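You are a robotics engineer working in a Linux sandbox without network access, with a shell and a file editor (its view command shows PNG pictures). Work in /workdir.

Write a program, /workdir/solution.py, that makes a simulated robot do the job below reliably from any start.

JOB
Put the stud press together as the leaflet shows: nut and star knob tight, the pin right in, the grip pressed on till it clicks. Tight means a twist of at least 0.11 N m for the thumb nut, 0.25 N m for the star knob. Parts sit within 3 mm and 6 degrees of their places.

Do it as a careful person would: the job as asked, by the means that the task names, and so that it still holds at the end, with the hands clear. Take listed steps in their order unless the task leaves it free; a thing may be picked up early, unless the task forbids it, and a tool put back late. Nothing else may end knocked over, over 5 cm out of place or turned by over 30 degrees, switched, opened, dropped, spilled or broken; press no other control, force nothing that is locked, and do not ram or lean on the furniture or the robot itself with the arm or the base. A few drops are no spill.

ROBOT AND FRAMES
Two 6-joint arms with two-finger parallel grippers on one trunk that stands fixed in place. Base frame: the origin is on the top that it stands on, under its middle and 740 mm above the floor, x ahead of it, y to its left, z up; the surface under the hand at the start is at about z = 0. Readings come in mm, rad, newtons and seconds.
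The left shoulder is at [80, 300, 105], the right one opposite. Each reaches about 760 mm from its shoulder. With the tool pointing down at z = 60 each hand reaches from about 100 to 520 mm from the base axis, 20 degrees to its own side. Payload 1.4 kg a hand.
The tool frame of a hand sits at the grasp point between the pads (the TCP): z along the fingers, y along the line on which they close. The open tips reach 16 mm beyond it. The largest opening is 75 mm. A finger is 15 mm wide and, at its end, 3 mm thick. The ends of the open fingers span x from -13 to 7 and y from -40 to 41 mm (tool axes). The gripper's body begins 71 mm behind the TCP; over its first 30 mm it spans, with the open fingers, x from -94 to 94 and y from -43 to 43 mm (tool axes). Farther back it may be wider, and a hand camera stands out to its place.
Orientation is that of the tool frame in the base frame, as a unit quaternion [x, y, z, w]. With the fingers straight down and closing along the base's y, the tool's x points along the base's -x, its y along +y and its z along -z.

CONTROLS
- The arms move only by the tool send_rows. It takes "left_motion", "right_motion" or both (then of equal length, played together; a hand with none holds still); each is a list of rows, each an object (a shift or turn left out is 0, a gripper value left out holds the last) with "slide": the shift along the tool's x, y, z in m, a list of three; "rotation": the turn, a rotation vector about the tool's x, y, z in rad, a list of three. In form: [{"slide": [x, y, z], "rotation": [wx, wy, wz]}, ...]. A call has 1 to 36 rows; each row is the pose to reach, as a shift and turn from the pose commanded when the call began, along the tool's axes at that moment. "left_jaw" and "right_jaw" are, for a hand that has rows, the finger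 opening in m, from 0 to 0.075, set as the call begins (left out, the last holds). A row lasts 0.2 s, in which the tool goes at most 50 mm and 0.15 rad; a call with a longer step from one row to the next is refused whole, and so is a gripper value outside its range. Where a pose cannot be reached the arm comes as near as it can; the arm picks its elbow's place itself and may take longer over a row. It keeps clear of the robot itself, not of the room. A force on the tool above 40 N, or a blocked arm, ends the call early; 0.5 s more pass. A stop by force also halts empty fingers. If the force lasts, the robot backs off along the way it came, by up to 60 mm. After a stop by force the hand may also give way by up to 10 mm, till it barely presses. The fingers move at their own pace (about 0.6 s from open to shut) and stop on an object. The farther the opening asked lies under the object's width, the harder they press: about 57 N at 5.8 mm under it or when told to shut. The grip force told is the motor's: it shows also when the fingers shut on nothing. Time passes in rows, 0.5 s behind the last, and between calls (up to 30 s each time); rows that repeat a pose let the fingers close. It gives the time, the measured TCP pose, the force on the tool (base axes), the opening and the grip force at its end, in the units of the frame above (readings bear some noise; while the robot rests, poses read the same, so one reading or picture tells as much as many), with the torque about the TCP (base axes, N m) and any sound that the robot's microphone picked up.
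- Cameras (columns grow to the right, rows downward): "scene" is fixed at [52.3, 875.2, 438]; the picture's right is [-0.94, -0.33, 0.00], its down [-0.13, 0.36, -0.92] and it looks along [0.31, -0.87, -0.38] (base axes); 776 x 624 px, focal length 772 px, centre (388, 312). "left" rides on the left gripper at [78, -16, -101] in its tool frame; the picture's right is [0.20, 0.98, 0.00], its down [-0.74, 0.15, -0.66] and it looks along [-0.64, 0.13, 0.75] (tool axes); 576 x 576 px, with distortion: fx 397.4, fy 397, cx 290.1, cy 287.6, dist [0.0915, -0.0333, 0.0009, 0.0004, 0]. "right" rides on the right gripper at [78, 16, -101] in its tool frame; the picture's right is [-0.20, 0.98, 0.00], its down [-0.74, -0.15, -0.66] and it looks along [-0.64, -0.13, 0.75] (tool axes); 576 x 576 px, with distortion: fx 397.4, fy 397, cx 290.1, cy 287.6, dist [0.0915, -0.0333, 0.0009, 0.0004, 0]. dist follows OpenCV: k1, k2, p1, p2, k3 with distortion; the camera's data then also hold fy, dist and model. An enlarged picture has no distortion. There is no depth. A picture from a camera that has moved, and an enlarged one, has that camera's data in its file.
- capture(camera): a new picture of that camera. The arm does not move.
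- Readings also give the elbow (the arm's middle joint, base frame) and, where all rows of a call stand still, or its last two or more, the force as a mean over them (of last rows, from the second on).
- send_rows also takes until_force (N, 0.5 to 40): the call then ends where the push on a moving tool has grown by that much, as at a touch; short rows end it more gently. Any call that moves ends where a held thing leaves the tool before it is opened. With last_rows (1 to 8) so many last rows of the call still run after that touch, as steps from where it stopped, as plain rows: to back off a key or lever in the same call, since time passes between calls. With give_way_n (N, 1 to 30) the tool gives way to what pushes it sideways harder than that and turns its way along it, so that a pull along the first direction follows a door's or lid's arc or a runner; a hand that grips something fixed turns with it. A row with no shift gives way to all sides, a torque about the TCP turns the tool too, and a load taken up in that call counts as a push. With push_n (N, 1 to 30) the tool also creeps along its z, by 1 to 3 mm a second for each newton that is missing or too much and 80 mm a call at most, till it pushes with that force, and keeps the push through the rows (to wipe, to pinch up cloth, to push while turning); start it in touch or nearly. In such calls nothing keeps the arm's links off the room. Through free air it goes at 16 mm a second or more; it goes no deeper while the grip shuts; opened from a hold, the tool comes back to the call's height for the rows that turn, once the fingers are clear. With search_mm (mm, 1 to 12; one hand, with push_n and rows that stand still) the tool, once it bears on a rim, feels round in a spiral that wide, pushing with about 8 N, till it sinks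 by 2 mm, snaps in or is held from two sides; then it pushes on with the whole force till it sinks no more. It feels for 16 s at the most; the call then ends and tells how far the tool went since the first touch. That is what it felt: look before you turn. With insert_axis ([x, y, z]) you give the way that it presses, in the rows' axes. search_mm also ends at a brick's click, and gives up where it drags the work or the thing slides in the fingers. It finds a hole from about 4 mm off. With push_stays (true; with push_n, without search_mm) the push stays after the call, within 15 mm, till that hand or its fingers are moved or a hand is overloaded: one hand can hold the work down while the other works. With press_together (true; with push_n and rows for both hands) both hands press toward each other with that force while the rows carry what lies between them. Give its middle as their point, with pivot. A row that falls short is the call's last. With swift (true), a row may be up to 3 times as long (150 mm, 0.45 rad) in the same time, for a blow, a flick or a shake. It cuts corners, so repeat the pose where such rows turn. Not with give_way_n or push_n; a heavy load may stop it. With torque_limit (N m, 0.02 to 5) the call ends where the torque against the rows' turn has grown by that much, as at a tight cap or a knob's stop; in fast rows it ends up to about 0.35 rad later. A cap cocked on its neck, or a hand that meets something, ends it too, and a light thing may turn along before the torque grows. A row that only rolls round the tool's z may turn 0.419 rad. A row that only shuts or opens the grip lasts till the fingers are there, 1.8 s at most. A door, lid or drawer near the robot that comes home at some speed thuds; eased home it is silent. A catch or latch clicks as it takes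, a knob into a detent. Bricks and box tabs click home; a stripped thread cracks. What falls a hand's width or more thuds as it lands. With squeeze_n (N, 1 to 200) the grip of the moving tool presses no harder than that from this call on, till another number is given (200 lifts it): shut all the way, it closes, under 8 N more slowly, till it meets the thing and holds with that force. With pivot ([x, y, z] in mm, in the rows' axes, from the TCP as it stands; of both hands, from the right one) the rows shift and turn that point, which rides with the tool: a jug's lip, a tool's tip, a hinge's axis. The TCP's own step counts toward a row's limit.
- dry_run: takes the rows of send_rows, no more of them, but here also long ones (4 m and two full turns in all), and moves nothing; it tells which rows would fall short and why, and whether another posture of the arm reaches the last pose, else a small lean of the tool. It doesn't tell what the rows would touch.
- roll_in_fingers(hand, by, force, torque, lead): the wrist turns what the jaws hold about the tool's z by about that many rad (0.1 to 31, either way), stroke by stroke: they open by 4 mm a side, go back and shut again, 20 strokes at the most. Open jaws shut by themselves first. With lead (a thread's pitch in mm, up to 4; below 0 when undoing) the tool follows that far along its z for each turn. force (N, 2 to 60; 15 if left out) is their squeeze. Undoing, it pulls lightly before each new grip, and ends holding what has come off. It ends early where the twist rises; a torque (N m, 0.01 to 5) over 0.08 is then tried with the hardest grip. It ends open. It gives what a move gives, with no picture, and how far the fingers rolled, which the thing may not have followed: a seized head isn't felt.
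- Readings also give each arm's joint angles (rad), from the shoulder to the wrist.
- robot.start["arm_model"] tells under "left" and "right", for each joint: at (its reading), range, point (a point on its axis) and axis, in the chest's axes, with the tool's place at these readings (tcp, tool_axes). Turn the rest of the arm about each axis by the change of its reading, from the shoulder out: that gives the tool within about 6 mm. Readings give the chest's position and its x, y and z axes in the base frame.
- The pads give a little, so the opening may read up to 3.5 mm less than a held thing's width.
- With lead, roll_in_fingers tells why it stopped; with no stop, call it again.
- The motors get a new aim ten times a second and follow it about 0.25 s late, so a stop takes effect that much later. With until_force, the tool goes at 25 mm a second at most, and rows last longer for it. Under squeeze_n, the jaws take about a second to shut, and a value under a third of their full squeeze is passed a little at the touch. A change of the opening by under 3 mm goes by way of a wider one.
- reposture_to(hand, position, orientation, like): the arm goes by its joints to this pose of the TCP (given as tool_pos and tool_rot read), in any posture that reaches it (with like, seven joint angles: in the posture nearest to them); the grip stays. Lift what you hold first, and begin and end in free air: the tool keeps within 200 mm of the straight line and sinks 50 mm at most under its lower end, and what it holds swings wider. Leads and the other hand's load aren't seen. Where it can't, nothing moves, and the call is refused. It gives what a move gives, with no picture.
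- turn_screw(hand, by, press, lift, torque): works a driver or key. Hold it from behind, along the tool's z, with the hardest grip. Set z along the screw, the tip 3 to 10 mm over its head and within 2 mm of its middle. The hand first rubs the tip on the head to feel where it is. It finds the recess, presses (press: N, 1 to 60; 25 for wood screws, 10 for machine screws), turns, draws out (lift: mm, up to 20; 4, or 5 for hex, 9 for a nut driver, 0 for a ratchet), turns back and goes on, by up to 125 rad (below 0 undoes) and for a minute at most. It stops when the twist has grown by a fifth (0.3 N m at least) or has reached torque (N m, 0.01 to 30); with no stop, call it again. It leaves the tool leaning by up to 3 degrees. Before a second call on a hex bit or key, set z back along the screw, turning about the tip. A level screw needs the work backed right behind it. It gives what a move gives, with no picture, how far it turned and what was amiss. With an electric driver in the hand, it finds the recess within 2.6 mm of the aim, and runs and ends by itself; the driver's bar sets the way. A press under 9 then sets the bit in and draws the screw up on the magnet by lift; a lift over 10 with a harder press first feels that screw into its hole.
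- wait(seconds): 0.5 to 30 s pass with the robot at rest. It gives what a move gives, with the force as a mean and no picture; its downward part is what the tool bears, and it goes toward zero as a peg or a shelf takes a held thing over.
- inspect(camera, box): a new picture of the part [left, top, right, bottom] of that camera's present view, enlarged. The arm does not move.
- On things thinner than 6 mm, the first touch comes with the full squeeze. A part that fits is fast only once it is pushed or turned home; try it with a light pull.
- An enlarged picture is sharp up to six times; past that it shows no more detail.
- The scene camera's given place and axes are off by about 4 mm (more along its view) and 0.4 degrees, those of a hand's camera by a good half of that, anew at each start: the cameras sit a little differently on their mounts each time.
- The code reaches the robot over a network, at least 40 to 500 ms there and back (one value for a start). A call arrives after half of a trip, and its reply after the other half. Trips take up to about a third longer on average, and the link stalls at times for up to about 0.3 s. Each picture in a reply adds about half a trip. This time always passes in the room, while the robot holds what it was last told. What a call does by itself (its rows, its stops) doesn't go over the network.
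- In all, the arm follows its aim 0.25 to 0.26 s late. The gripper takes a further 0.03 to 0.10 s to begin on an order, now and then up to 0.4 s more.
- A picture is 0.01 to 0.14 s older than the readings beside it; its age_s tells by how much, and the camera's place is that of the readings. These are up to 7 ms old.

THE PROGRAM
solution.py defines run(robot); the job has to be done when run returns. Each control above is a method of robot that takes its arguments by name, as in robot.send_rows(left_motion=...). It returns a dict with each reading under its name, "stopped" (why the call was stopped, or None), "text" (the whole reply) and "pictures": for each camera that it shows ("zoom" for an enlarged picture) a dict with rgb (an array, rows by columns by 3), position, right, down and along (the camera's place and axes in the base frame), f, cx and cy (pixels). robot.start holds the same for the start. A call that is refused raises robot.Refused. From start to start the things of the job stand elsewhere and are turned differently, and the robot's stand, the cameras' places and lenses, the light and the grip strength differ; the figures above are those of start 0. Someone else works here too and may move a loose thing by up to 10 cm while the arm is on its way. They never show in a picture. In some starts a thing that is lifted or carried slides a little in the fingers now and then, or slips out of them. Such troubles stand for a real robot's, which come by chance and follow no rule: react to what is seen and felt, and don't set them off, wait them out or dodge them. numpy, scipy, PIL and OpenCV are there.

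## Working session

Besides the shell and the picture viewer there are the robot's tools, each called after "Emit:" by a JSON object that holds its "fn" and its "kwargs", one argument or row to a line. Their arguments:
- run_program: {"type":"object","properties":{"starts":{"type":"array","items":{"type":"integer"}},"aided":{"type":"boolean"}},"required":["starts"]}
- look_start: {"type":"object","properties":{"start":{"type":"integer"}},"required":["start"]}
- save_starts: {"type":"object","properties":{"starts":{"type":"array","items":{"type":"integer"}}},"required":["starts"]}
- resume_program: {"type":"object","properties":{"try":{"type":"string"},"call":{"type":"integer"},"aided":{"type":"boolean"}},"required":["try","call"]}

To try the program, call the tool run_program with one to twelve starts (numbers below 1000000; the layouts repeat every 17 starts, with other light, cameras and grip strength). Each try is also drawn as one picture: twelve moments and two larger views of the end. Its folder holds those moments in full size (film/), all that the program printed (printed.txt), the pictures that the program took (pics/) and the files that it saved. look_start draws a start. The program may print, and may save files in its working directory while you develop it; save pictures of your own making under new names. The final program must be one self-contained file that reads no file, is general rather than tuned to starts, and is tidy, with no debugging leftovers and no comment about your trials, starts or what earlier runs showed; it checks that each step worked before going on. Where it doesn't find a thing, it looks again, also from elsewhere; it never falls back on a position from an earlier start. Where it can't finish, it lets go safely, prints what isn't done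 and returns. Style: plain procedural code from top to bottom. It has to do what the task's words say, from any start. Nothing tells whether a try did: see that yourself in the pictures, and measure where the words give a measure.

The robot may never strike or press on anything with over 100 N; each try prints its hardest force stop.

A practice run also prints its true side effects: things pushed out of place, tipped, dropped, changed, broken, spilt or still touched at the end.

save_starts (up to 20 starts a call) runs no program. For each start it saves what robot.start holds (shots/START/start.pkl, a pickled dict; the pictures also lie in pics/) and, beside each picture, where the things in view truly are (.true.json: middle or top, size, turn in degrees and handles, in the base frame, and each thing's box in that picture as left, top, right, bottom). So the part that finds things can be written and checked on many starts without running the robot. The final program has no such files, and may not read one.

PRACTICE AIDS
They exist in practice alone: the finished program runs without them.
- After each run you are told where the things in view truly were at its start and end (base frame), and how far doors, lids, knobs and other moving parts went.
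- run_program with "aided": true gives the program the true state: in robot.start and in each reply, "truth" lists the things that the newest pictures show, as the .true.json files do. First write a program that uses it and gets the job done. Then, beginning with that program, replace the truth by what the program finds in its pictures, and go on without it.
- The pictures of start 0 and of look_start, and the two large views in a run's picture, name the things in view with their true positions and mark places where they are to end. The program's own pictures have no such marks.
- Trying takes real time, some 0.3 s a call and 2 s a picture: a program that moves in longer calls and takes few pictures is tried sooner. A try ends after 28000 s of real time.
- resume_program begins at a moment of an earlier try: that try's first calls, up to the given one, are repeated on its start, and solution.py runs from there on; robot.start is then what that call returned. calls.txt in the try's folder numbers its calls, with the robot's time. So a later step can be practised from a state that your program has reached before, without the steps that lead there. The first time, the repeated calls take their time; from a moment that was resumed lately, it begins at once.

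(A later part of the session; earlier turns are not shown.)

```bash
cd /workdir && cat src/01_geometry.py src/02_arm.py src/03_motion.py
```

```text
"""Puts the stud press together.

The arms first calibrate themselves against the bench's pattern. Every part is then found by fitting its
shape to the hand cameras' pictures, picked up, measured again in the fingers, fitted and checked.
Lengths are in mm, angles in rad, poses are 4 x 4 matrices.
"""
from types import SimpleNamespace as Record

import cv2
import numpy as np
from scipy import ndimage
from scipy.linalg import block_diag
from scipy.sparse.csgraph import dijkstra
from scipy.spatial import ConvexHull, cKDTree
from scipy.spatial.distance import cdist
from scipy.spatial.transform import Rotation

HANDS = ("left", "right")
OTHER = {"left": "right", "right": "left"}
SIDE = {"left": 1.0, "right": -1.0}
X, Y, Z = np.eye(3)
DEG = np.pi / 180
RANDOM = np.random.default_rng(0)


class Trouble(Exception):
    """Something did not go as planned; the step is then begun anew."""


# ---------------------------------------------------------------- geometry

def norm(v):
    return np.sqrt(np.sum(np.square(v), axis=-1))


def unit(v):
    return np.asarray(v, float) / np.maximum(norm(v), 1e-12)[..., None]


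def rot(vector):
    """Rotation matrices from rotation vectors."""
    return Rotation.from_rotvec(vector).as_matrix()


def rotvec(matrix):
    return Rotation.from_matrix(matrix[..., :3, :3]).as_rotvec()


def pose(place=(0, 0, 0), axes=np.eye(3)):
    place, axes = np.asarray(place, float), np.asarray(axes, float)
    result = np.zeros(np.broadcast_shapes(place.shape[:-1], axes.shape[:-2]) + (4, 4))
    result[..., :3, :3], result[..., :3, 3], result[..., 3, 3] = axes, place, 1
    return result


def turn(axis, angle):
    """Poses that turn about an axis through the origin."""
    return pose(axes=rot(np.multiply.outer(angle, axis)))


def inverse(frame):
    axes = np.swapaxes(frame[..., :3, :3], -1, -2)
    return pose(-(axes @ frame[..., :3, 3:])[..., 0], axes)


def apply(frame, points):
    """Points of a frame (or of many frames) in its parent's axes."""
    points = np.asarray(points, float)
    if points.ndim == 1:
        return frame[..., :3, :3] @ points + frame[..., :3, 3]
    return points @ np.swapaxes(frame[..., :3, :3], -1, -2) + frame[..., None, :3, 3]


def shifted(frame, shift):
    return pose(shift) @ frame


def nudged(frame, step):
    """The frame shifted by step[:3] and turned about its own origin by step[3:], in its parent's axes."""
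    return pose(frame[..., :3, 3] + step[..., :3], rot(step[..., 3:]) @ frame[..., :3, :3])


def difference(goal, frame):
    """The step that nudges the frame to the goal."""
    return np.concatenate([(goal - frame)[..., :3, 3], rotvec(goal @ inverse(frame))], axis=-1)


def angle_between(a, b):
    return np.arccos(np.clip(np.sum(unit(a) * unit(b), axis=-1), -1, 1))
# ---------------------------------------------------------------- the arms' geometry

SHOULDER_OUT, SHOULDER_UP, UPPER_ARM, FOREARM, WRIST_LINK = 20.0, 105.0, 264.0, 252.3, 74.1
WRIST_TO_TCP = np.array([44.05, 0.0, 166.2])
JOINT_LOW = np.array([-2.4, -1.536, 0.12, -1.295, -1.45, -2.059])
JOINT_HIGH = np.array([2.4, 2.059, 2.814, 1.776, 1.45, 2.059])
PLAY = np.array([0.11, 0.06, 0.1, 0.11, 0.09, 0.0]) * DEG

# An arm's errors: shift and turn of its foot, joint offsets, shift and turn of its camera, sag per N m.
FOOT, OFFSETS, MOUNT, SAG = slice(0, 6), slice(6, 12), slice(12, 18), slice(18, 22)
ERROR_USUAL = np.r_[0, 0, 0, 0, -1.0, np.zeros(13), 0.05, 0.07, 0.23, 0.87] * DEG
ERROR_SPREAD = np.r_[10, 10, 3, np.array([0.3, 0.5, 0.5, 0.3, 1, 1, 3, 3, 3]) * DEG,
                     1.5, 1.5, 2.0, np.array([0.2, 0.2, 0.2, 0.015, 0.02, 0.05, 0.1]) * DEG]


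def chain(joints):
    """Tool pose and the points shoulder, elbow, wrist, wrist centre, in the frame of the arm's foot."""
    joints = np.asarray(joints, float)
    pitch = np.cumsum(joints[..., 1:4], axis=-1)
    links = np.array([UPPER_ARM, FOREARM, WRIST_LINK])
    zero = np.zeros(joints.shape[:-1] + (1,))
    out = SHOULDER_OUT + np.concatenate([zero, np.cumsum(links * np.sin(pitch), axis=-1)], axis=-1)
    up = SHOULDER_UP + np.concatenate([zero, np.cumsum(links * np.cos(pitch), axis=-1)], axis=-1)
    points = np.stack([out * np.cos(joints[..., :1]), out * np.sin(joints[..., :1]), up], axis=-1)
    axes = (rot(joints[..., :1] * Z) @ rot(pitch[..., 2:] * Y)
            @ rot(joints[..., 4:5] * X) @ rot(joints[..., 5:] * Z))
    return pose(points[..., 3, :] + axes @ WRIST_TO_TCP, axes), points


def wrapped(angle):
    return (angle + np.pi) % (2 * np.pi) - np.pi


def unchain(tool):
    """Joint angles for tool poses in the frame of the arm's foot; out of reach, the elbow comes out straight."""
    axes = tool[..., :3, :3]
    centre = tool[..., :3, 3] - axes @ WRIST_TO_TCP
    turret = np.arctan2(centre[..., 1], centre[..., 0])
    local = rot(-turret[..., None] * Z) @ axes
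    pitch = np.arctan2(local[..., 0, 2], local[..., 2, 2])
    sway = -np.arcsin(np.clip(local[..., 1, 2], -1, 1))
    roll = np.arctan2(local[..., 1, 0], local[..., 1, 1])
    out = np.hypot(centre[..., 0], centre[..., 1]) - SHOULDER_OUT - WRIST_LINK * np.sin(pitch)
    up = centre[..., 2] - SHOULDER_UP - WRIST_LINK * np.cos(pitch)
    elbow = np.arccos(np.clip((out ** 2 + up ** 2 - UPPER_ARM ** 2 - FOREARM ** 2) / (2 * UPPER_ARM * FOREARM), -1, 1))
    shoulder = np.arctan2(out, up) - np.arctan2(FOREARM * np.sin(elbow), UPPER_ARM + FOREARM * np.cos(elbow))
    return np.stack([turret, shoulder, elbow, wrapped(pitch - shoulder - elbow), sway, roll], axis=-1)


def joint_errors(errors, joints):
    """How far the joints truly stand from their readings: their offsets, and play and sag under the arm's weight."""
    upright = np.array(joints, float)
    upright[..., 0] = 0
    tool, points = chain(upright)
    hand = apply(tool, [-44.0, 0.0, -100.0])
    shoulder, elbow, wrist, centre = np.moveaxis(points[..., 0], -1, 0)
    at_wrist = 0.8 * (centre - wrist) + 0.7 * (hand[..., 0] - wrist)
    at_elbow = at_wrist + 2.0 * (wrist - elbow)
    at_shoulder = at_elbow + 3.2 * (elbow - shoulder)
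    sideways = -0.7 * hand[..., 1] * np.cos(upright[..., 1:4].sum(axis=-1))
    result = np.zeros_like(upright) + errors[OFFSETS]
    load = 9.8e-3 * np.stack([at_shoulder, at_elbow, at_wrist, sideways], axis=-1)
    result[..., 1:5] += errors[SAG] * load + PLAY[1:5] * np.tanh(load / [0.6, 0.3, 0.05, 0.05])
    return result


def true_chain(arm, joints, errors=None):
    """Where the tool and the arm's joints truly are at these joint readings."""
    errors = arm.errors if errors is None else errors
    foot = nudged(arm.foot, errors[FOOT])
    tool, points = chain(joints + joint_errors(errors, joints))
    return foot @ tool, apply(foot, points)


def joints_for(arm, tool):
    """The joint readings at which the tool truly has these poses."""
    joints = unchain(inverse(nudged(arm.foot, arm.errors[FOOT])) @ tool)
    return joints - joint_errors(arm.errors, joints - joint_errors(arm.errors, joints))


def joint_room(joints):
    """How far the joint nearest to one of its ends is from it."""
    return np.minimum(joints - JOINT_LOW, JOINT_HIGH - joints).min(axis=-1)


def camera_pose(arm, joints, errors=None):
    errors = arm.errors if errors is None else errors
    return true_chain(arm, joints, errors)[0] @ nudged(arm.mount, errors[MOUNT])


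def told_tool(reply, hand):
    return pose(reply[hand + "_tool_pos"], Rotation.from_quat(reply[hand + "_tool_rot"]).as_matrix())


def told_camera(picture):
    axes = np.array([picture["right"], picture["down"], picture["along"]]).T
    return pose(picture["position"], Rotation.from_matrix(axes).as_matrix())


def new_arm(start, hand):
    foot = pose(np.r_[start["arm_model"][hand]["point"][0][:2], 0])
    joints = unchain(inverse(foot) @ told_tool(start, hand))
    mount = inverse(told_tool(start, hand)) @ told_camera(start["pictures"][hand])
    return Record(name=hand, foot=foot, mount=mount, errors=ERROR_USUAL.copy(), joints=joints, motors=joints,
                  aim=told_tool(start, hand), tool=None, force=np.zeros(3), torque=np.zeros(3), gap=75.0, squeeze=0.0,
                  holds=None, grasp=None)


def take_readings(cell, reply):
    """Notes what a reply tells of both arms. The turret trails its motor by its play."""
    for arm in cell.arms.values():
        arm.motors = unchain(inverse(arm.foot) @ told_tool(reply, arm.name))
        turret = np.clip(arm.joints[0], arm.motors[0] - PLAY[0], arm.motors[0] + PLAY[0])
        arm.joints = np.r_[turret, arm.motors[1:]]
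        arm.tool = true_chain(arm, arm.joints)[0]
        arm.force = np.array(reply.get(arm.name + "_mean force", reply[arm.name + "_ft_force"]))
        arm.torque = np.array(reply[arm.name + "_torque"])
        arm.gap, arm.squeeze = reply[arm.name + "_finger_gap"], reply[arm.name + "_grip_force"]
        if arm.holds:
            arm.holds.pose = arm.tool @ arm.grasp
    return reply
# ---------------------------------------------------------------- moving

def told_pose(arm, joints):
    """The tool pose that the robot reads, and is to be told, at these joint readings."""
    return arm.foot @ chain(joints)[0]


def send(cell, arm, aims, **options):
    """One call of rows through these told poses. Keeps track of where the command stands afterwards."""
    steps = inverse(arm.aim) @ np.array(aims)
    rows = [{"slide": (step[:3, 3] / 1000).tolist(), "rotation": rotvec(step).tolist()} for step in steps]
    if "jaw" in options:
        options[arm.name + "_jaw"] = float(np.clip(options.pop("jaw"), 0, 75)) / 1000
    reply = take_readings(cell, cell.robot.send_rows(**{arm.name + "_motion": rows}, **options))
    reached = told_tool(reply, arm.name)
    if reply["stopped"]:
        log('STOP', arm.name, reply["stopped"][:150], arm.force)  #DEV
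        way = [nudged(a, difference(b, a) * part) for a, b in zip([arm.aim, *aims], aims) for part in np.linspace(0, 1, 9)]
        arm.aim = min(way, key=lambda aim: norm(difference(reached, aim) * [1, 1, 1, 100, 100, 100]))
    else:
        arm.aim = np.array(aims[-1])
    if "out of reach" in reply["text"]:
        log('SHORT', reply["text"][reply["text"].index("out of reach"):][:200])  #DEV
        arm.aim = reached
    if "push_n" in options or "give_way_n" in options:
        arm.aim[:3, 3] = reached[:3, 3]
    return reply


def send_all(cell, arm, aims, **options):
    """Rows in as many calls as it takes, up to the first stop."""
    for first in range(0, len(aims), 36):
        reply = send(cell, arm, aims[first:first + 36], **options)
        if reply["stopped"]:
            break
    return reply


def line(start, goal, pace):
    """Poses along the straight way, so many mm a row at the most."""
    step = difference(goal, start)
    count = int(max(norm(step[:3]) / pace, norm(step[3:]) / min(0.12, pace / 60))) + 1
    return nudged(start, np.outer(np.arange(1, count + 1) / count, step))


def recentre(arm):
    """In free air the command lies where the tool is read to be; mends the bookkeeping where it has drifted."""
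    off = difference(told_pose(arm, arm.motors), arm.aim)
    share = np.repeat([1 if norm(off[:3]) > 4 else 0.2, 1 if norm(off[3:]) > 1.5 * DEG else 0.15], 3)
    arm.aim = nudged(arm.aim, off * share)


def follow(cell, arm, corners, pace=35.0, **options):
    """Goes through these joint readings, starting and ending gently."""
    recentre(arm)
    corners = [unchain(inverse(arm.foot) @ arm.aim), *corners]
    way = told_pose(arm, np.concatenate([np.linspace(a, b, 200) for a, b in zip(corners, corners[1:])]))
    strides = inverse(way[:-1]) @ way[1:]
    effort = np.r_[0, np.cumsum(np.maximum(norm(strides[:, :3, 3]) / pace, norm(rotvec(strides)) / 0.12))]
    count = int(effort[-1]) + 3
    speed = np.minimum(1, np.minimum(np.arange(1, count + 1), np.arange(count, 0, -1)) / 3)
    marks = np.searchsorted(effort, np.cumsum(speed)[:-1] / speed.sum() * effort[-1])
    return send_all(cell, arm, [*way[marks], *[way[-1]] * 3], **options)


def slide(cell, arm, goal, pace=10.0, **options):
    """Goes straight to a true tool pose."""
    aims = told_pose(arm, joints_for(arm, line(arm.tool, goal, pace)))
    return send_all(cell, arm, [*aims, aims[-1], aims[-1]], **options)


def nudge(cell, arm, step, pace=3.0, **options):
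    """Moves the command by a step (see nudged) from where it stands."""
    aims = line(arm.aim, nudged(arm.aim, step), pace)
    return send_all(cell, arm, [*aims, aims[-1], aims[-1]], **options)


def settle(cell, arm, goal, within=0.4, tries=5):
    """Takes out what the soft joints leave between the tool and a true pose in free air."""
    for _ in range(tries):
        miss = difference(goal, arm.tool)
        log('  settle', miss[:3], miss[3:] / DEG)  #DEV
        if norm(miss[:3]) < within and norm(miss[3:]) < 0.7 * DEG:
            break
        nudge(cell, arm, 0.8 * miss)


def jaws(cell, arm, opening, squeeze=200.0):
    """Sets the fingers and waits till they are there."""
    return send(cell, arm, [arm.aim] * (6 if opening == 0 else 3), jaw=opening, squeeze_n=float(squeeze))
```

```bash
cd /workdir && cat src/04_pictures.py src/05_shapes.py
```

```text
# ---------------------------------------------------------------- pictures

def project(view, points):
    """Pixel positions (column, row) of points."""
    local = (points - view.pose[:3, 3]) @ view.pose[:3, :3]
    depth = np.maximum(local[..., 2], 1.0)
    x, y = local[..., 0] / depth, local[..., 1] / depth
    if view.dist is not None:
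        k1, k2, p1, p2 = view.dist[:4]
        r2 = np.minimum(x * x + y * y, 1.5)
        gain = 1 + r2 * (k1 + k2 * r2)
        x, y = (x * gain + 2 * p1 * x * y + p2 * (r2 + 2 * x * x),
                y * gain + 2 * p2 * x * y + p1 * (r2 + 2 * y * y))
    return np.stack([x, y], axis=-1) * view.focal + view.centre


def sight_lines(view, pixels):
    """Directions, in the camera's axes, in which pixels look."""
    flat = (np.asarray(pixels, float).reshape(-1, 2) - view.centre) / view.focal
    if view.dist is not None:
        flat = cv2.undistortPoints(flat[:, None], np.eye(3), view.dist)[:, 0]
    return np.c_[flat, np.ones(len(flat))]


def meet_level(camera, lines, height=0.0):
    """Where sight lines meet a level plane."""
    ways = (camera[..., :3, :3] @ lines[..., None])[..., 0]
    return camera[..., :3, 3] + ways * ((height - camera[..., 2, 3]) / ways[..., 2])[..., None]


def sample(image, pixels, outside=0.0):
    """The image's values at pixel positions, given in rows and columns of positions."""
    return cv2.remap(image, pixels.astype(np.float32), None, cv2.INTER_LINEAR,
                     borderMode=cv2.BORDER_CONSTANT, borderValue=(outside,) * 3)


def new_view(picture, camera):
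    dist = picture.get("dist")
    return Record(camera=camera, rgb=np.ascontiguousarray(picture["rgb"], np.uint8), pose=told_camera(picture),
                  focal=np.array([picture["f"], picture.get("fy", picture["f"])]),
                  centre=np.array([picture["cx"], picture["cy"]]) - 0.5,
                  dist=None if dist is None else np.array(dist, float), joints=None, gap=None,
                  screens=[], shades=None, colours=None)


def hand_view(arm, picture):
    """A hand camera's picture with the camera's true pose."""
    view = new_view(picture, arm.name)
    motors = unchain(inverse(arm.foot) @ view.pose @ inverse(arm.mount))
    view.joints, view.gap = arm.joints + 0.7 * (motors - arm.motors), arm.gap
    view.pose = camera_pose(arm, view.joints)
    return view


def tints(rgb, blur):
    """Log red over green, log blue over green and log brightness of each pixel."""
    logs = np.log(cv2.GaussianBlur(rgb.astype(np.float32), (0, 0), blur) + 4)
    return np.dstack([logs[..., 0] - logs[..., 1], logs[..., 2] - logs[..., 1], logs.mean(axis=2)])


def bench_tint(views):
    """The bench's tint in one camera: the commonest greenish one in its pictures."""
    found = np.concatenate([tints(view.rgb[::3, ::3], 1.0).reshape(-1, 3) for view in views])
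    found = found[(found[:, 2] > 3.9) & (found[:, 0] < -0.03) & (found[:, 0] + found[:, 1] < -0.3), :2]
    tint = np.median(found, axis=0)
    for reach in (0.15, 0.08, 0.05):
        tint = found[norm(found - tint) < reach].mean(axis=0)
    return tint


# ---------------------------------------------------------------- calibration against the bench's pattern

MAP_CORNER, MAP_SIZE = np.array([-60.0, -560.0]), np.array([760, 1120])


def bench_map(cell, view, scale):
    """The bench's pattern in a view as if seen from straight above, and where it is valid."""
    x, y = np.meshgrid(*[MAP_CORNER[i] + np.arange(0, MAP_SIZE[i], 4) + 2 - scale / 2 for i in (0, 1)])
    ground = np.dstack([x, y, np.zeros_like(x)])
    size = tuple(int(n) for n in MAP_SIZE // scale)
    pixels = cv2.resize(project(view, ground).astype(np.float32), size)
    steep = cv2.resize((norm(ground - view.pose[:3, 3]) < 2 * view.pose[2, 3]).astype(np.uint8), size)
    tint = tints(view.rgb, 1.5)
    bench = ((norm(tint[..., :2] - cell.bench[view.camera]) < 0.09) & (tint[..., 2] > 3.7)).astype(np.uint8)
    bench = cv2.erode(cv2.morphologyEx(bench, cv2.MORPH_CLOSE, np.ones((3, 3))), np.ones((11, 11)))
    valid = cv2.erode(sample(bench, pixels) * steep, np.ones((3, 3))).astype(np.float32)
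    flat = sample(tints(view.rgb, 0.5 * scale)[..., 2], pixels) * valid
    fine, coarse = [cv2.GaussianBlur(flat, (0, 0), blur) / (cv2.GaussianBlur(valid, (0, 0), blur) + 1e-6)
                    for blur in (0.7, 3.5)]
    return np.clip(fine - coarse, -0.05, 0.05) * valid, valid


def find_patch(patch, area):
    """How far from the area's middle the patch lies in it, or None."""
    scores = cv2.matchTemplate(area, patch, cv2.TM_CCOEFF_NORMED)
    _, best, _, (i, j) = cv2.minMaxLoc(scores)
    if best < 0.42 or min(i, j) < 1 or max(i, j) > len(scores) - 2:
        return None
    before, after = np.array([scores[j, i - 1], scores[j - 1, i]]), np.array([scores[j, i + 1], scores[j + 1, i]])
    return np.array([i, j]) - len(scores) // 2 + 0.5 * (before - after) / np.minimum(before + after - 2 * best, -1e-6)


def shared_spots(cell, views, scale, reach):
    """Spots of the bench that several views show: for each sighting its spot, its view and its sight line."""
    half, step = 14, 24 // scale
    maps, cover = [], []
    for view in views:
        pattern, valid = bench_map(cell, view, scale)
        maps.append(pattern)
        cover.append(cv2.blur(valid, (2 * half, 2 * half))[::step, ::step].copy())
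    cover, rim = np.array(cover), half + reach
    eyes = np.array([view.pose[:3, 3] for view in views])
    sightings = []
    for spot, (j, i) in enumerate(np.argwhere((cover > 0.8).sum(axis=0) > 1)):
        x, y = i * step, j * step
        if min(x, y, maps[0].shape[1] - x, maps[0].shape[0] - y) < rim:
            continue
        place = np.r_[MAP_CORNER + scale * np.array([x, y]), 0]
        first, *rest = sorted(np.flatnonzero(cover[:, j, i] > 0.8), key=lambda k: norm(eyes[k] - place))
        patch = maps[first][y - half:y + half, x - half:x + half]
        shifts = [(k, find_patch(patch, maps[k][y - rim:y + rim, x - rim:x + rim])) for k in rest]
        found = [(spot, k, *(place + scale * np.r_[shift, 0])) for k, shift in shifts if shift is not None]
        if found:
            sightings += [(spot, first, *place)] + found
    sightings = np.array(sightings).reshape(-1, 5)
    owners, lines = sightings[:, 1].astype(int), np.zeros((len(sightings), 3))
    for k in np.unique(owners):
        lines[owners == k] = sight_lines(views[k], project(views[k], sightings[owners == k, 2:]))
    return np.unique(sightings[:, 0], return_inverse=True)[1], owners, lines


def view_poses(cell, views, errors):
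    poses = np.zeros((len(views), 4, 4))
    for hand, own in zip(HANDS, errors.reshape(2, -1)):
        mine = [k for k, view in enumerate(views) if view.camera == hand]
        poses[mine] = camera_pose(cell.arms[hand], np.array([views[k].joints for k in mine]), own)
    return poses


def pull_on_views(poses, places, sightings, slack):
    """The normal equations for nudging the views, the spots' places solved out, and each sighting's miss in pixels."""
    spots, owners, lines = sightings
    ways, axes = places[spots] - poses[owners, :3, 3], np.swapaxes(poses[owners, :3, :3], 1, 2)
    local = (axes @ ways[..., None])[..., 0]
    flat = local[:, :2] / local[:, 2:]
    miss = 400 * (flat - lines[:, :2])
    gain = 1 / (1 + (norm(miss) / slack) ** 2) / (0.2 + slack)
    slope = (axes[:, :2] - flat[..., None] * axes[:, 2:]) * (400 * gain / local[:, 2])[:, None, None]
    terms = np.concatenate([-slope, np.cross(slope, ways[:, None]), (gain[:, None] * miss)[..., None], slope[..., :2]], axis=2)
    products = np.swapaxes(terms, 1, 2) @ terms
    by_view, by_spot = np.zeros((len(poses), 9, 9)), np.zeros((len(places), 9, 9))
    np.add.at(by_view, owners, products)
    np.add.at(by_spot, spots, products)
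    whiten = np.linalg.cholesky(np.linalg.inv(by_spot[:, 7:, 7:] + 1e-9 * np.eye(2)))
    coupling = np.zeros((len(poses), 6, len(places), 2))
    coupling[owners, :, spots] = products[:, :6, 7:] @ whiten[spots]
    coupling = coupling.reshape(6 * len(poses), -1)
    return (block_diag(*by_view[:, :6, :6]) - coupling @ coupling.T,
            coupling @ (by_spot[:, 6:7, 7:] @ whiten).ravel() - by_view[:, :6, 6].ravel(), norm(miss))


def fit_errors(cell, views, sightings, slacks):
    """Fits both arms' errors so that all sightings of a spot meet. Gives the share of them that then do."""
    spots, owners, lines = sightings
    usual, spread = np.tile(ERROR_USUAL, 2), np.tile(ERROR_SPREAD, 2)
    state = (np.concatenate([cell.arms[hand].errors for hand in HANDS]) - usual) / spread
    noise, noise_spread = np.zeros((len(views), 6)), np.repeat([0.25, 0.06 * DEG], 3)
    weights = np.full(len(spots), 1e-6)
    weights[np.unique(spots, return_index=True)[1]] = 1
    for slack in slacks:
        exact = view_poses(cell, views, usual + spread * state)
        poses = nudged(exact, noise * noise_spread)
        met = meet_level(poses[owners], lines)
        places = np.stack([np.bincount(spots, weights * met[:, i]) / np.bincount(spots, weights) for i in range(3)], axis=1)
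        stiffness, pull, misses = pull_on_views(poses, places, sightings, slack)
        weights = 1 / (1 + (misses / slack) ** 2) ** 2
        slopes = [difference(view_poses(cell, views, usual + spread * (state + 1e-3 * step)), exact).ravel() * 1e3
                  for step in np.eye(len(state))]
        slopes = np.r_[slopes, np.diag(np.tile(noise_spread, len(views)))]
        step = np.linalg.solve(slopes @ stiffness @ slopes.T + np.eye(len(slopes)), slopes @ pull - np.r_[state, noise.ravel()])
        state, noise = state + step[:len(state)], noise + step[len(state):].reshape(-1, 6)
    for hand, own in zip(HANDS, (usual + spread * state).reshape(2, -1)):
        cell.arms[hand].errors = own
    for view, camera in zip(views, nudged(view_poses(cell, views, usual + spread * state), noise * noise_spread)):
        view.pose = camera
    log('calib', len(spots), np.median(misses), np.mean(misses < 1), noise.std(), abs(state).max(), abs(state).argmax())  #DEV
    return np.mean(misses < 1)


def calibrate(cell, views):
    """Finds the arms' errors, coarsely first. Tells whether the views then agree."""
    for hand in HANDS:
        cell.bench[hand] = bench_tint([view for view in views if view.camera == hand])
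    for scale, reach, slacks in ((2, 28, (40, 25, 15, 10, 6, 4, 3, 2)), (2, 10, (6, 3, 2, 1)), (1, 4, (1.5, 0.7, 0.4))):
        sightings = shared_spots(cell, views, scale, reach)
        if len(sightings[0]) < 100:
            return False
        meeting = fit_errors(cell, views, sightings, slacks)
    return meeting > 0.7 and len(sightings[0]) > 20 * len(views)
# ---------------------------------------------------------------- shapes, made of convex solids

def arc(centre, radius, first=0.0, last=360.0, count=36):
    angles = np.linspace(first, last, count + 1) * DEG
    return np.asarray(centre, float) + radius * np.c_[np.cos(angles), np.sin(angles)]


def prism(outline, low, high, axis=2):
    """Corners of an outline drawn out along an axis."""
    return np.concatenate([np.insert(np.asarray(outline, float), axis, level, axis=1) for level in (low, high)])


def box(xs, ys, zs):
    return np.array([(x, y, z) for x in xs for y in ys for z in zs], float)


def lathe(profile, centre=(0, 0), axis=2):
    """Corners of a turned solid, from (radius, level) pairs."""
    return np.concatenate([np.insert(arc(centre, radius)[:-1], axis, level, axis=1) for radius, level in profile])


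def rim(outline, level, facing, axis=2):
    """A closed line on a face, such as a hole's rim, with the way that the face looks."""
    return np.insert(np.asarray(outline, float), axis, level, axis=1), facing * np.eye(3)[axis]


def new_solid(corners):
    hull = ConvexHull(corners)
    middle = (corners.min(axis=0) + corners.max(axis=0)) / 2
    return Record(hull=hull, corners=corners[hull.vertices], planes=np.unique(hull.equations.round(4), axis=0),
                  middle=middle, radius=norm(corners - middle).max())


def distance_to(solids, points, reach=np.inf):
    """About how far points lie outside the solids (below zero: inside); beyond the reach it is not worked out."""
    result = np.full(points.shape[:-1], reach)
    for solid in solids:
        near = norm(points - solid.middle) < solid.radius + reach
        if near.any():
            depth = (points[near] @ solid.planes[:, :3].T + solid.planes[:, 3]).max(axis=-1)
            result[near] = np.minimum(result[near], depth)
    return result


def skin(solids, spacing):
    """Points spread evenly over the solids' outer faces."""
    faces = np.concatenate([solid.hull.points[solid.hull.simplices] for solid in solids])
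    areas = norm(np.cross(faces[:, 1] - faces[:, 0], faces[:, 2] - faces[:, 0])) / 2
    faces = np.repeat(faces, np.ceil(5 * areas / spacing ** 2).astype(int), axis=0)
    points = np.sum(faces * RANDOM.dirichlet([0.7] * 3, len(faces))[..., None], axis=1)
    points = points[np.unique(np.floor(points / spacing) @ [1, 1e3, 1e6], return_index=True)[1]]
    return points[distance_to(solids, points, 1.0) > -0.1]


def covering_balls(solids, slack):
    """Rows of centre and radius of balls that cover the solids and stand out by no more than slack(centres)."""
    outside = skin(solids, 2.0)
    outside = outside[RANDOM.random(len(outside)) < 6 / slack(outside) ** 2]
    centres = outside[RANDOM.integers(len(outside), size=4000)]
    centres = centres + RANDOM.normal(size=centres.shape) * (slack(centres) * RANDOM.uniform(0.3, 3, len(centres)))[:, None]
    depth = -distance_to(solids, centres)
    balls = np.c_[centres, depth + slack(centres)][depth > 0]
    covers, chosen = cdist(balls[:, :3], outside) < balls[:, 3:], []
    while covers.any():
        chosen.append(covers.sum(axis=1).argmax())
        covers = covers[:, ~covers[chosen[-1]]]
    return balls[chosen]


def edge_points(a, b, one, two, spacing):
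    """Rows of: a point on an edge, the edge's direction, its two faces' normals, the length that it stands for."""
    lengths = norm(b - a)
    counts = np.ceil(lengths / spacing).astype(int)
    edge = np.repeat(np.arange(len(a)), counts)
    share = (np.arange(len(edge)) - np.repeat(np.cumsum(counts) - counts, counts) + 0.5) / counts[edge]
    return np.c_[a[edge] + (b - a)[edge] * share[:, None], unit(b - a)[edge], one[edge], two[edge],
                 lengths[edge] / counts[edge]]


def new_shape(pieces, rims=(), spacing=1.5, slack=lambda centres: np.full(len(centres), 3.0)):
    """A shape with the points on its edges that a picture may show, points in, on and round it, and covering balls."""
    solids = [new_solid(np.asarray(piece, float)) for piece in pieces]
    edges = []
    for solid in solids:
        hull, normals = solid.hull, solid.hull.equations[:, :3]
        face, corner = np.nonzero(hull.neighbors > np.arange(len(normals))[:, None])
        bent = np.sum(normals[face] * normals[hull.neighbors[face, corner]], axis=1) < 0.9999
        face, corner = face[bent], corner[bent]
        ends = [hull.points[hull.simplices[face, (corner + k) % 3]] for k in (1, 2)]
        rows = edge_points(*ends, normals[face], normals[hull.neighbors[face, corner]], spacing)
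        out = unit(rows[:, 6:9] + rows[:, 9:12])
        around = [rows[:, :3] + 0.25 * (out * np.cos(a) + np.cross(rows[:, 3:6], out) * np.sin(a))
                  for a in (np.arange(24) + 0.5) * 15 * DEG]
        filled, own = [(distance_to(group, np.array(around), 1.0) < 0.005).sum(axis=0) for group in (solids, [solid])]
        edges.append(rows[(filled == own) | ((abs(filled - 12) > 1) & (filled < 22))])
    for points, normal in rims:
        normals = np.tile(normal, (len(points), 1))
        edges.append(edge_points(points, np.roll(points, -1, axis=0), normals, normals, spacing))
    edges = np.concatenate(edges)
    bend = np.sum(edges[:, 6:9] * edges[:, 9:12], axis=1)
    corners = np.concatenate([solid.corners for solid in solids])
    low, high = corners.min(axis=0), corners.max(axis=0)
    cloud = RANDOM.uniform(low - 7, high + 7, (12000, 3))
    depth = distance_to(solids, cloud)
    return Record(solids=solids, edges=edges, sharp=(bend < 0.8) | (bend > 0.99995), corners=corners,
                  bounds=box(*zip(low, high)), middle=cloud[depth < 0].mean(axis=0), radius=norm(high - low) / 2,
                  core=cloud[depth < -0.5][:250], halo=cloud[(depth > 2) & (depth < 7)][:350],
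                  skin=skin(solids, spacing + 0.5), balls=covering_balls(solids, slack))


def hidden(solids, eye, points):
    """Which points lie behind one of the solids, seen from the eye."""
    result = np.zeros(len(points), bool)
    lengths = norm(eye - points)
    ways = (eye - points) / lengths[:, None]
    for solid in solids:
        near = np.flatnonzero(~result & (norm(np.cross(solid.middle - points, ways)) < solid.radius))
        height = points[near] @ solid.planes[:, :3].T + solid.planes[:, 3] + 0.12
        climb = ways[near] @ solid.planes[:, :3].T
        crossing = -height / np.where(abs(climb) < 1e-9, 1e-9, climb)
        enters = np.where(climb <= -1e-9, crossing, 0).max(axis=1, initial=0)
        leaves = np.where(climb > -1e-9, crossing, np.inf).min(axis=1, initial=np.inf)
        result[near] = enters < np.minimum(leaves, lengths[near])
    return result
```

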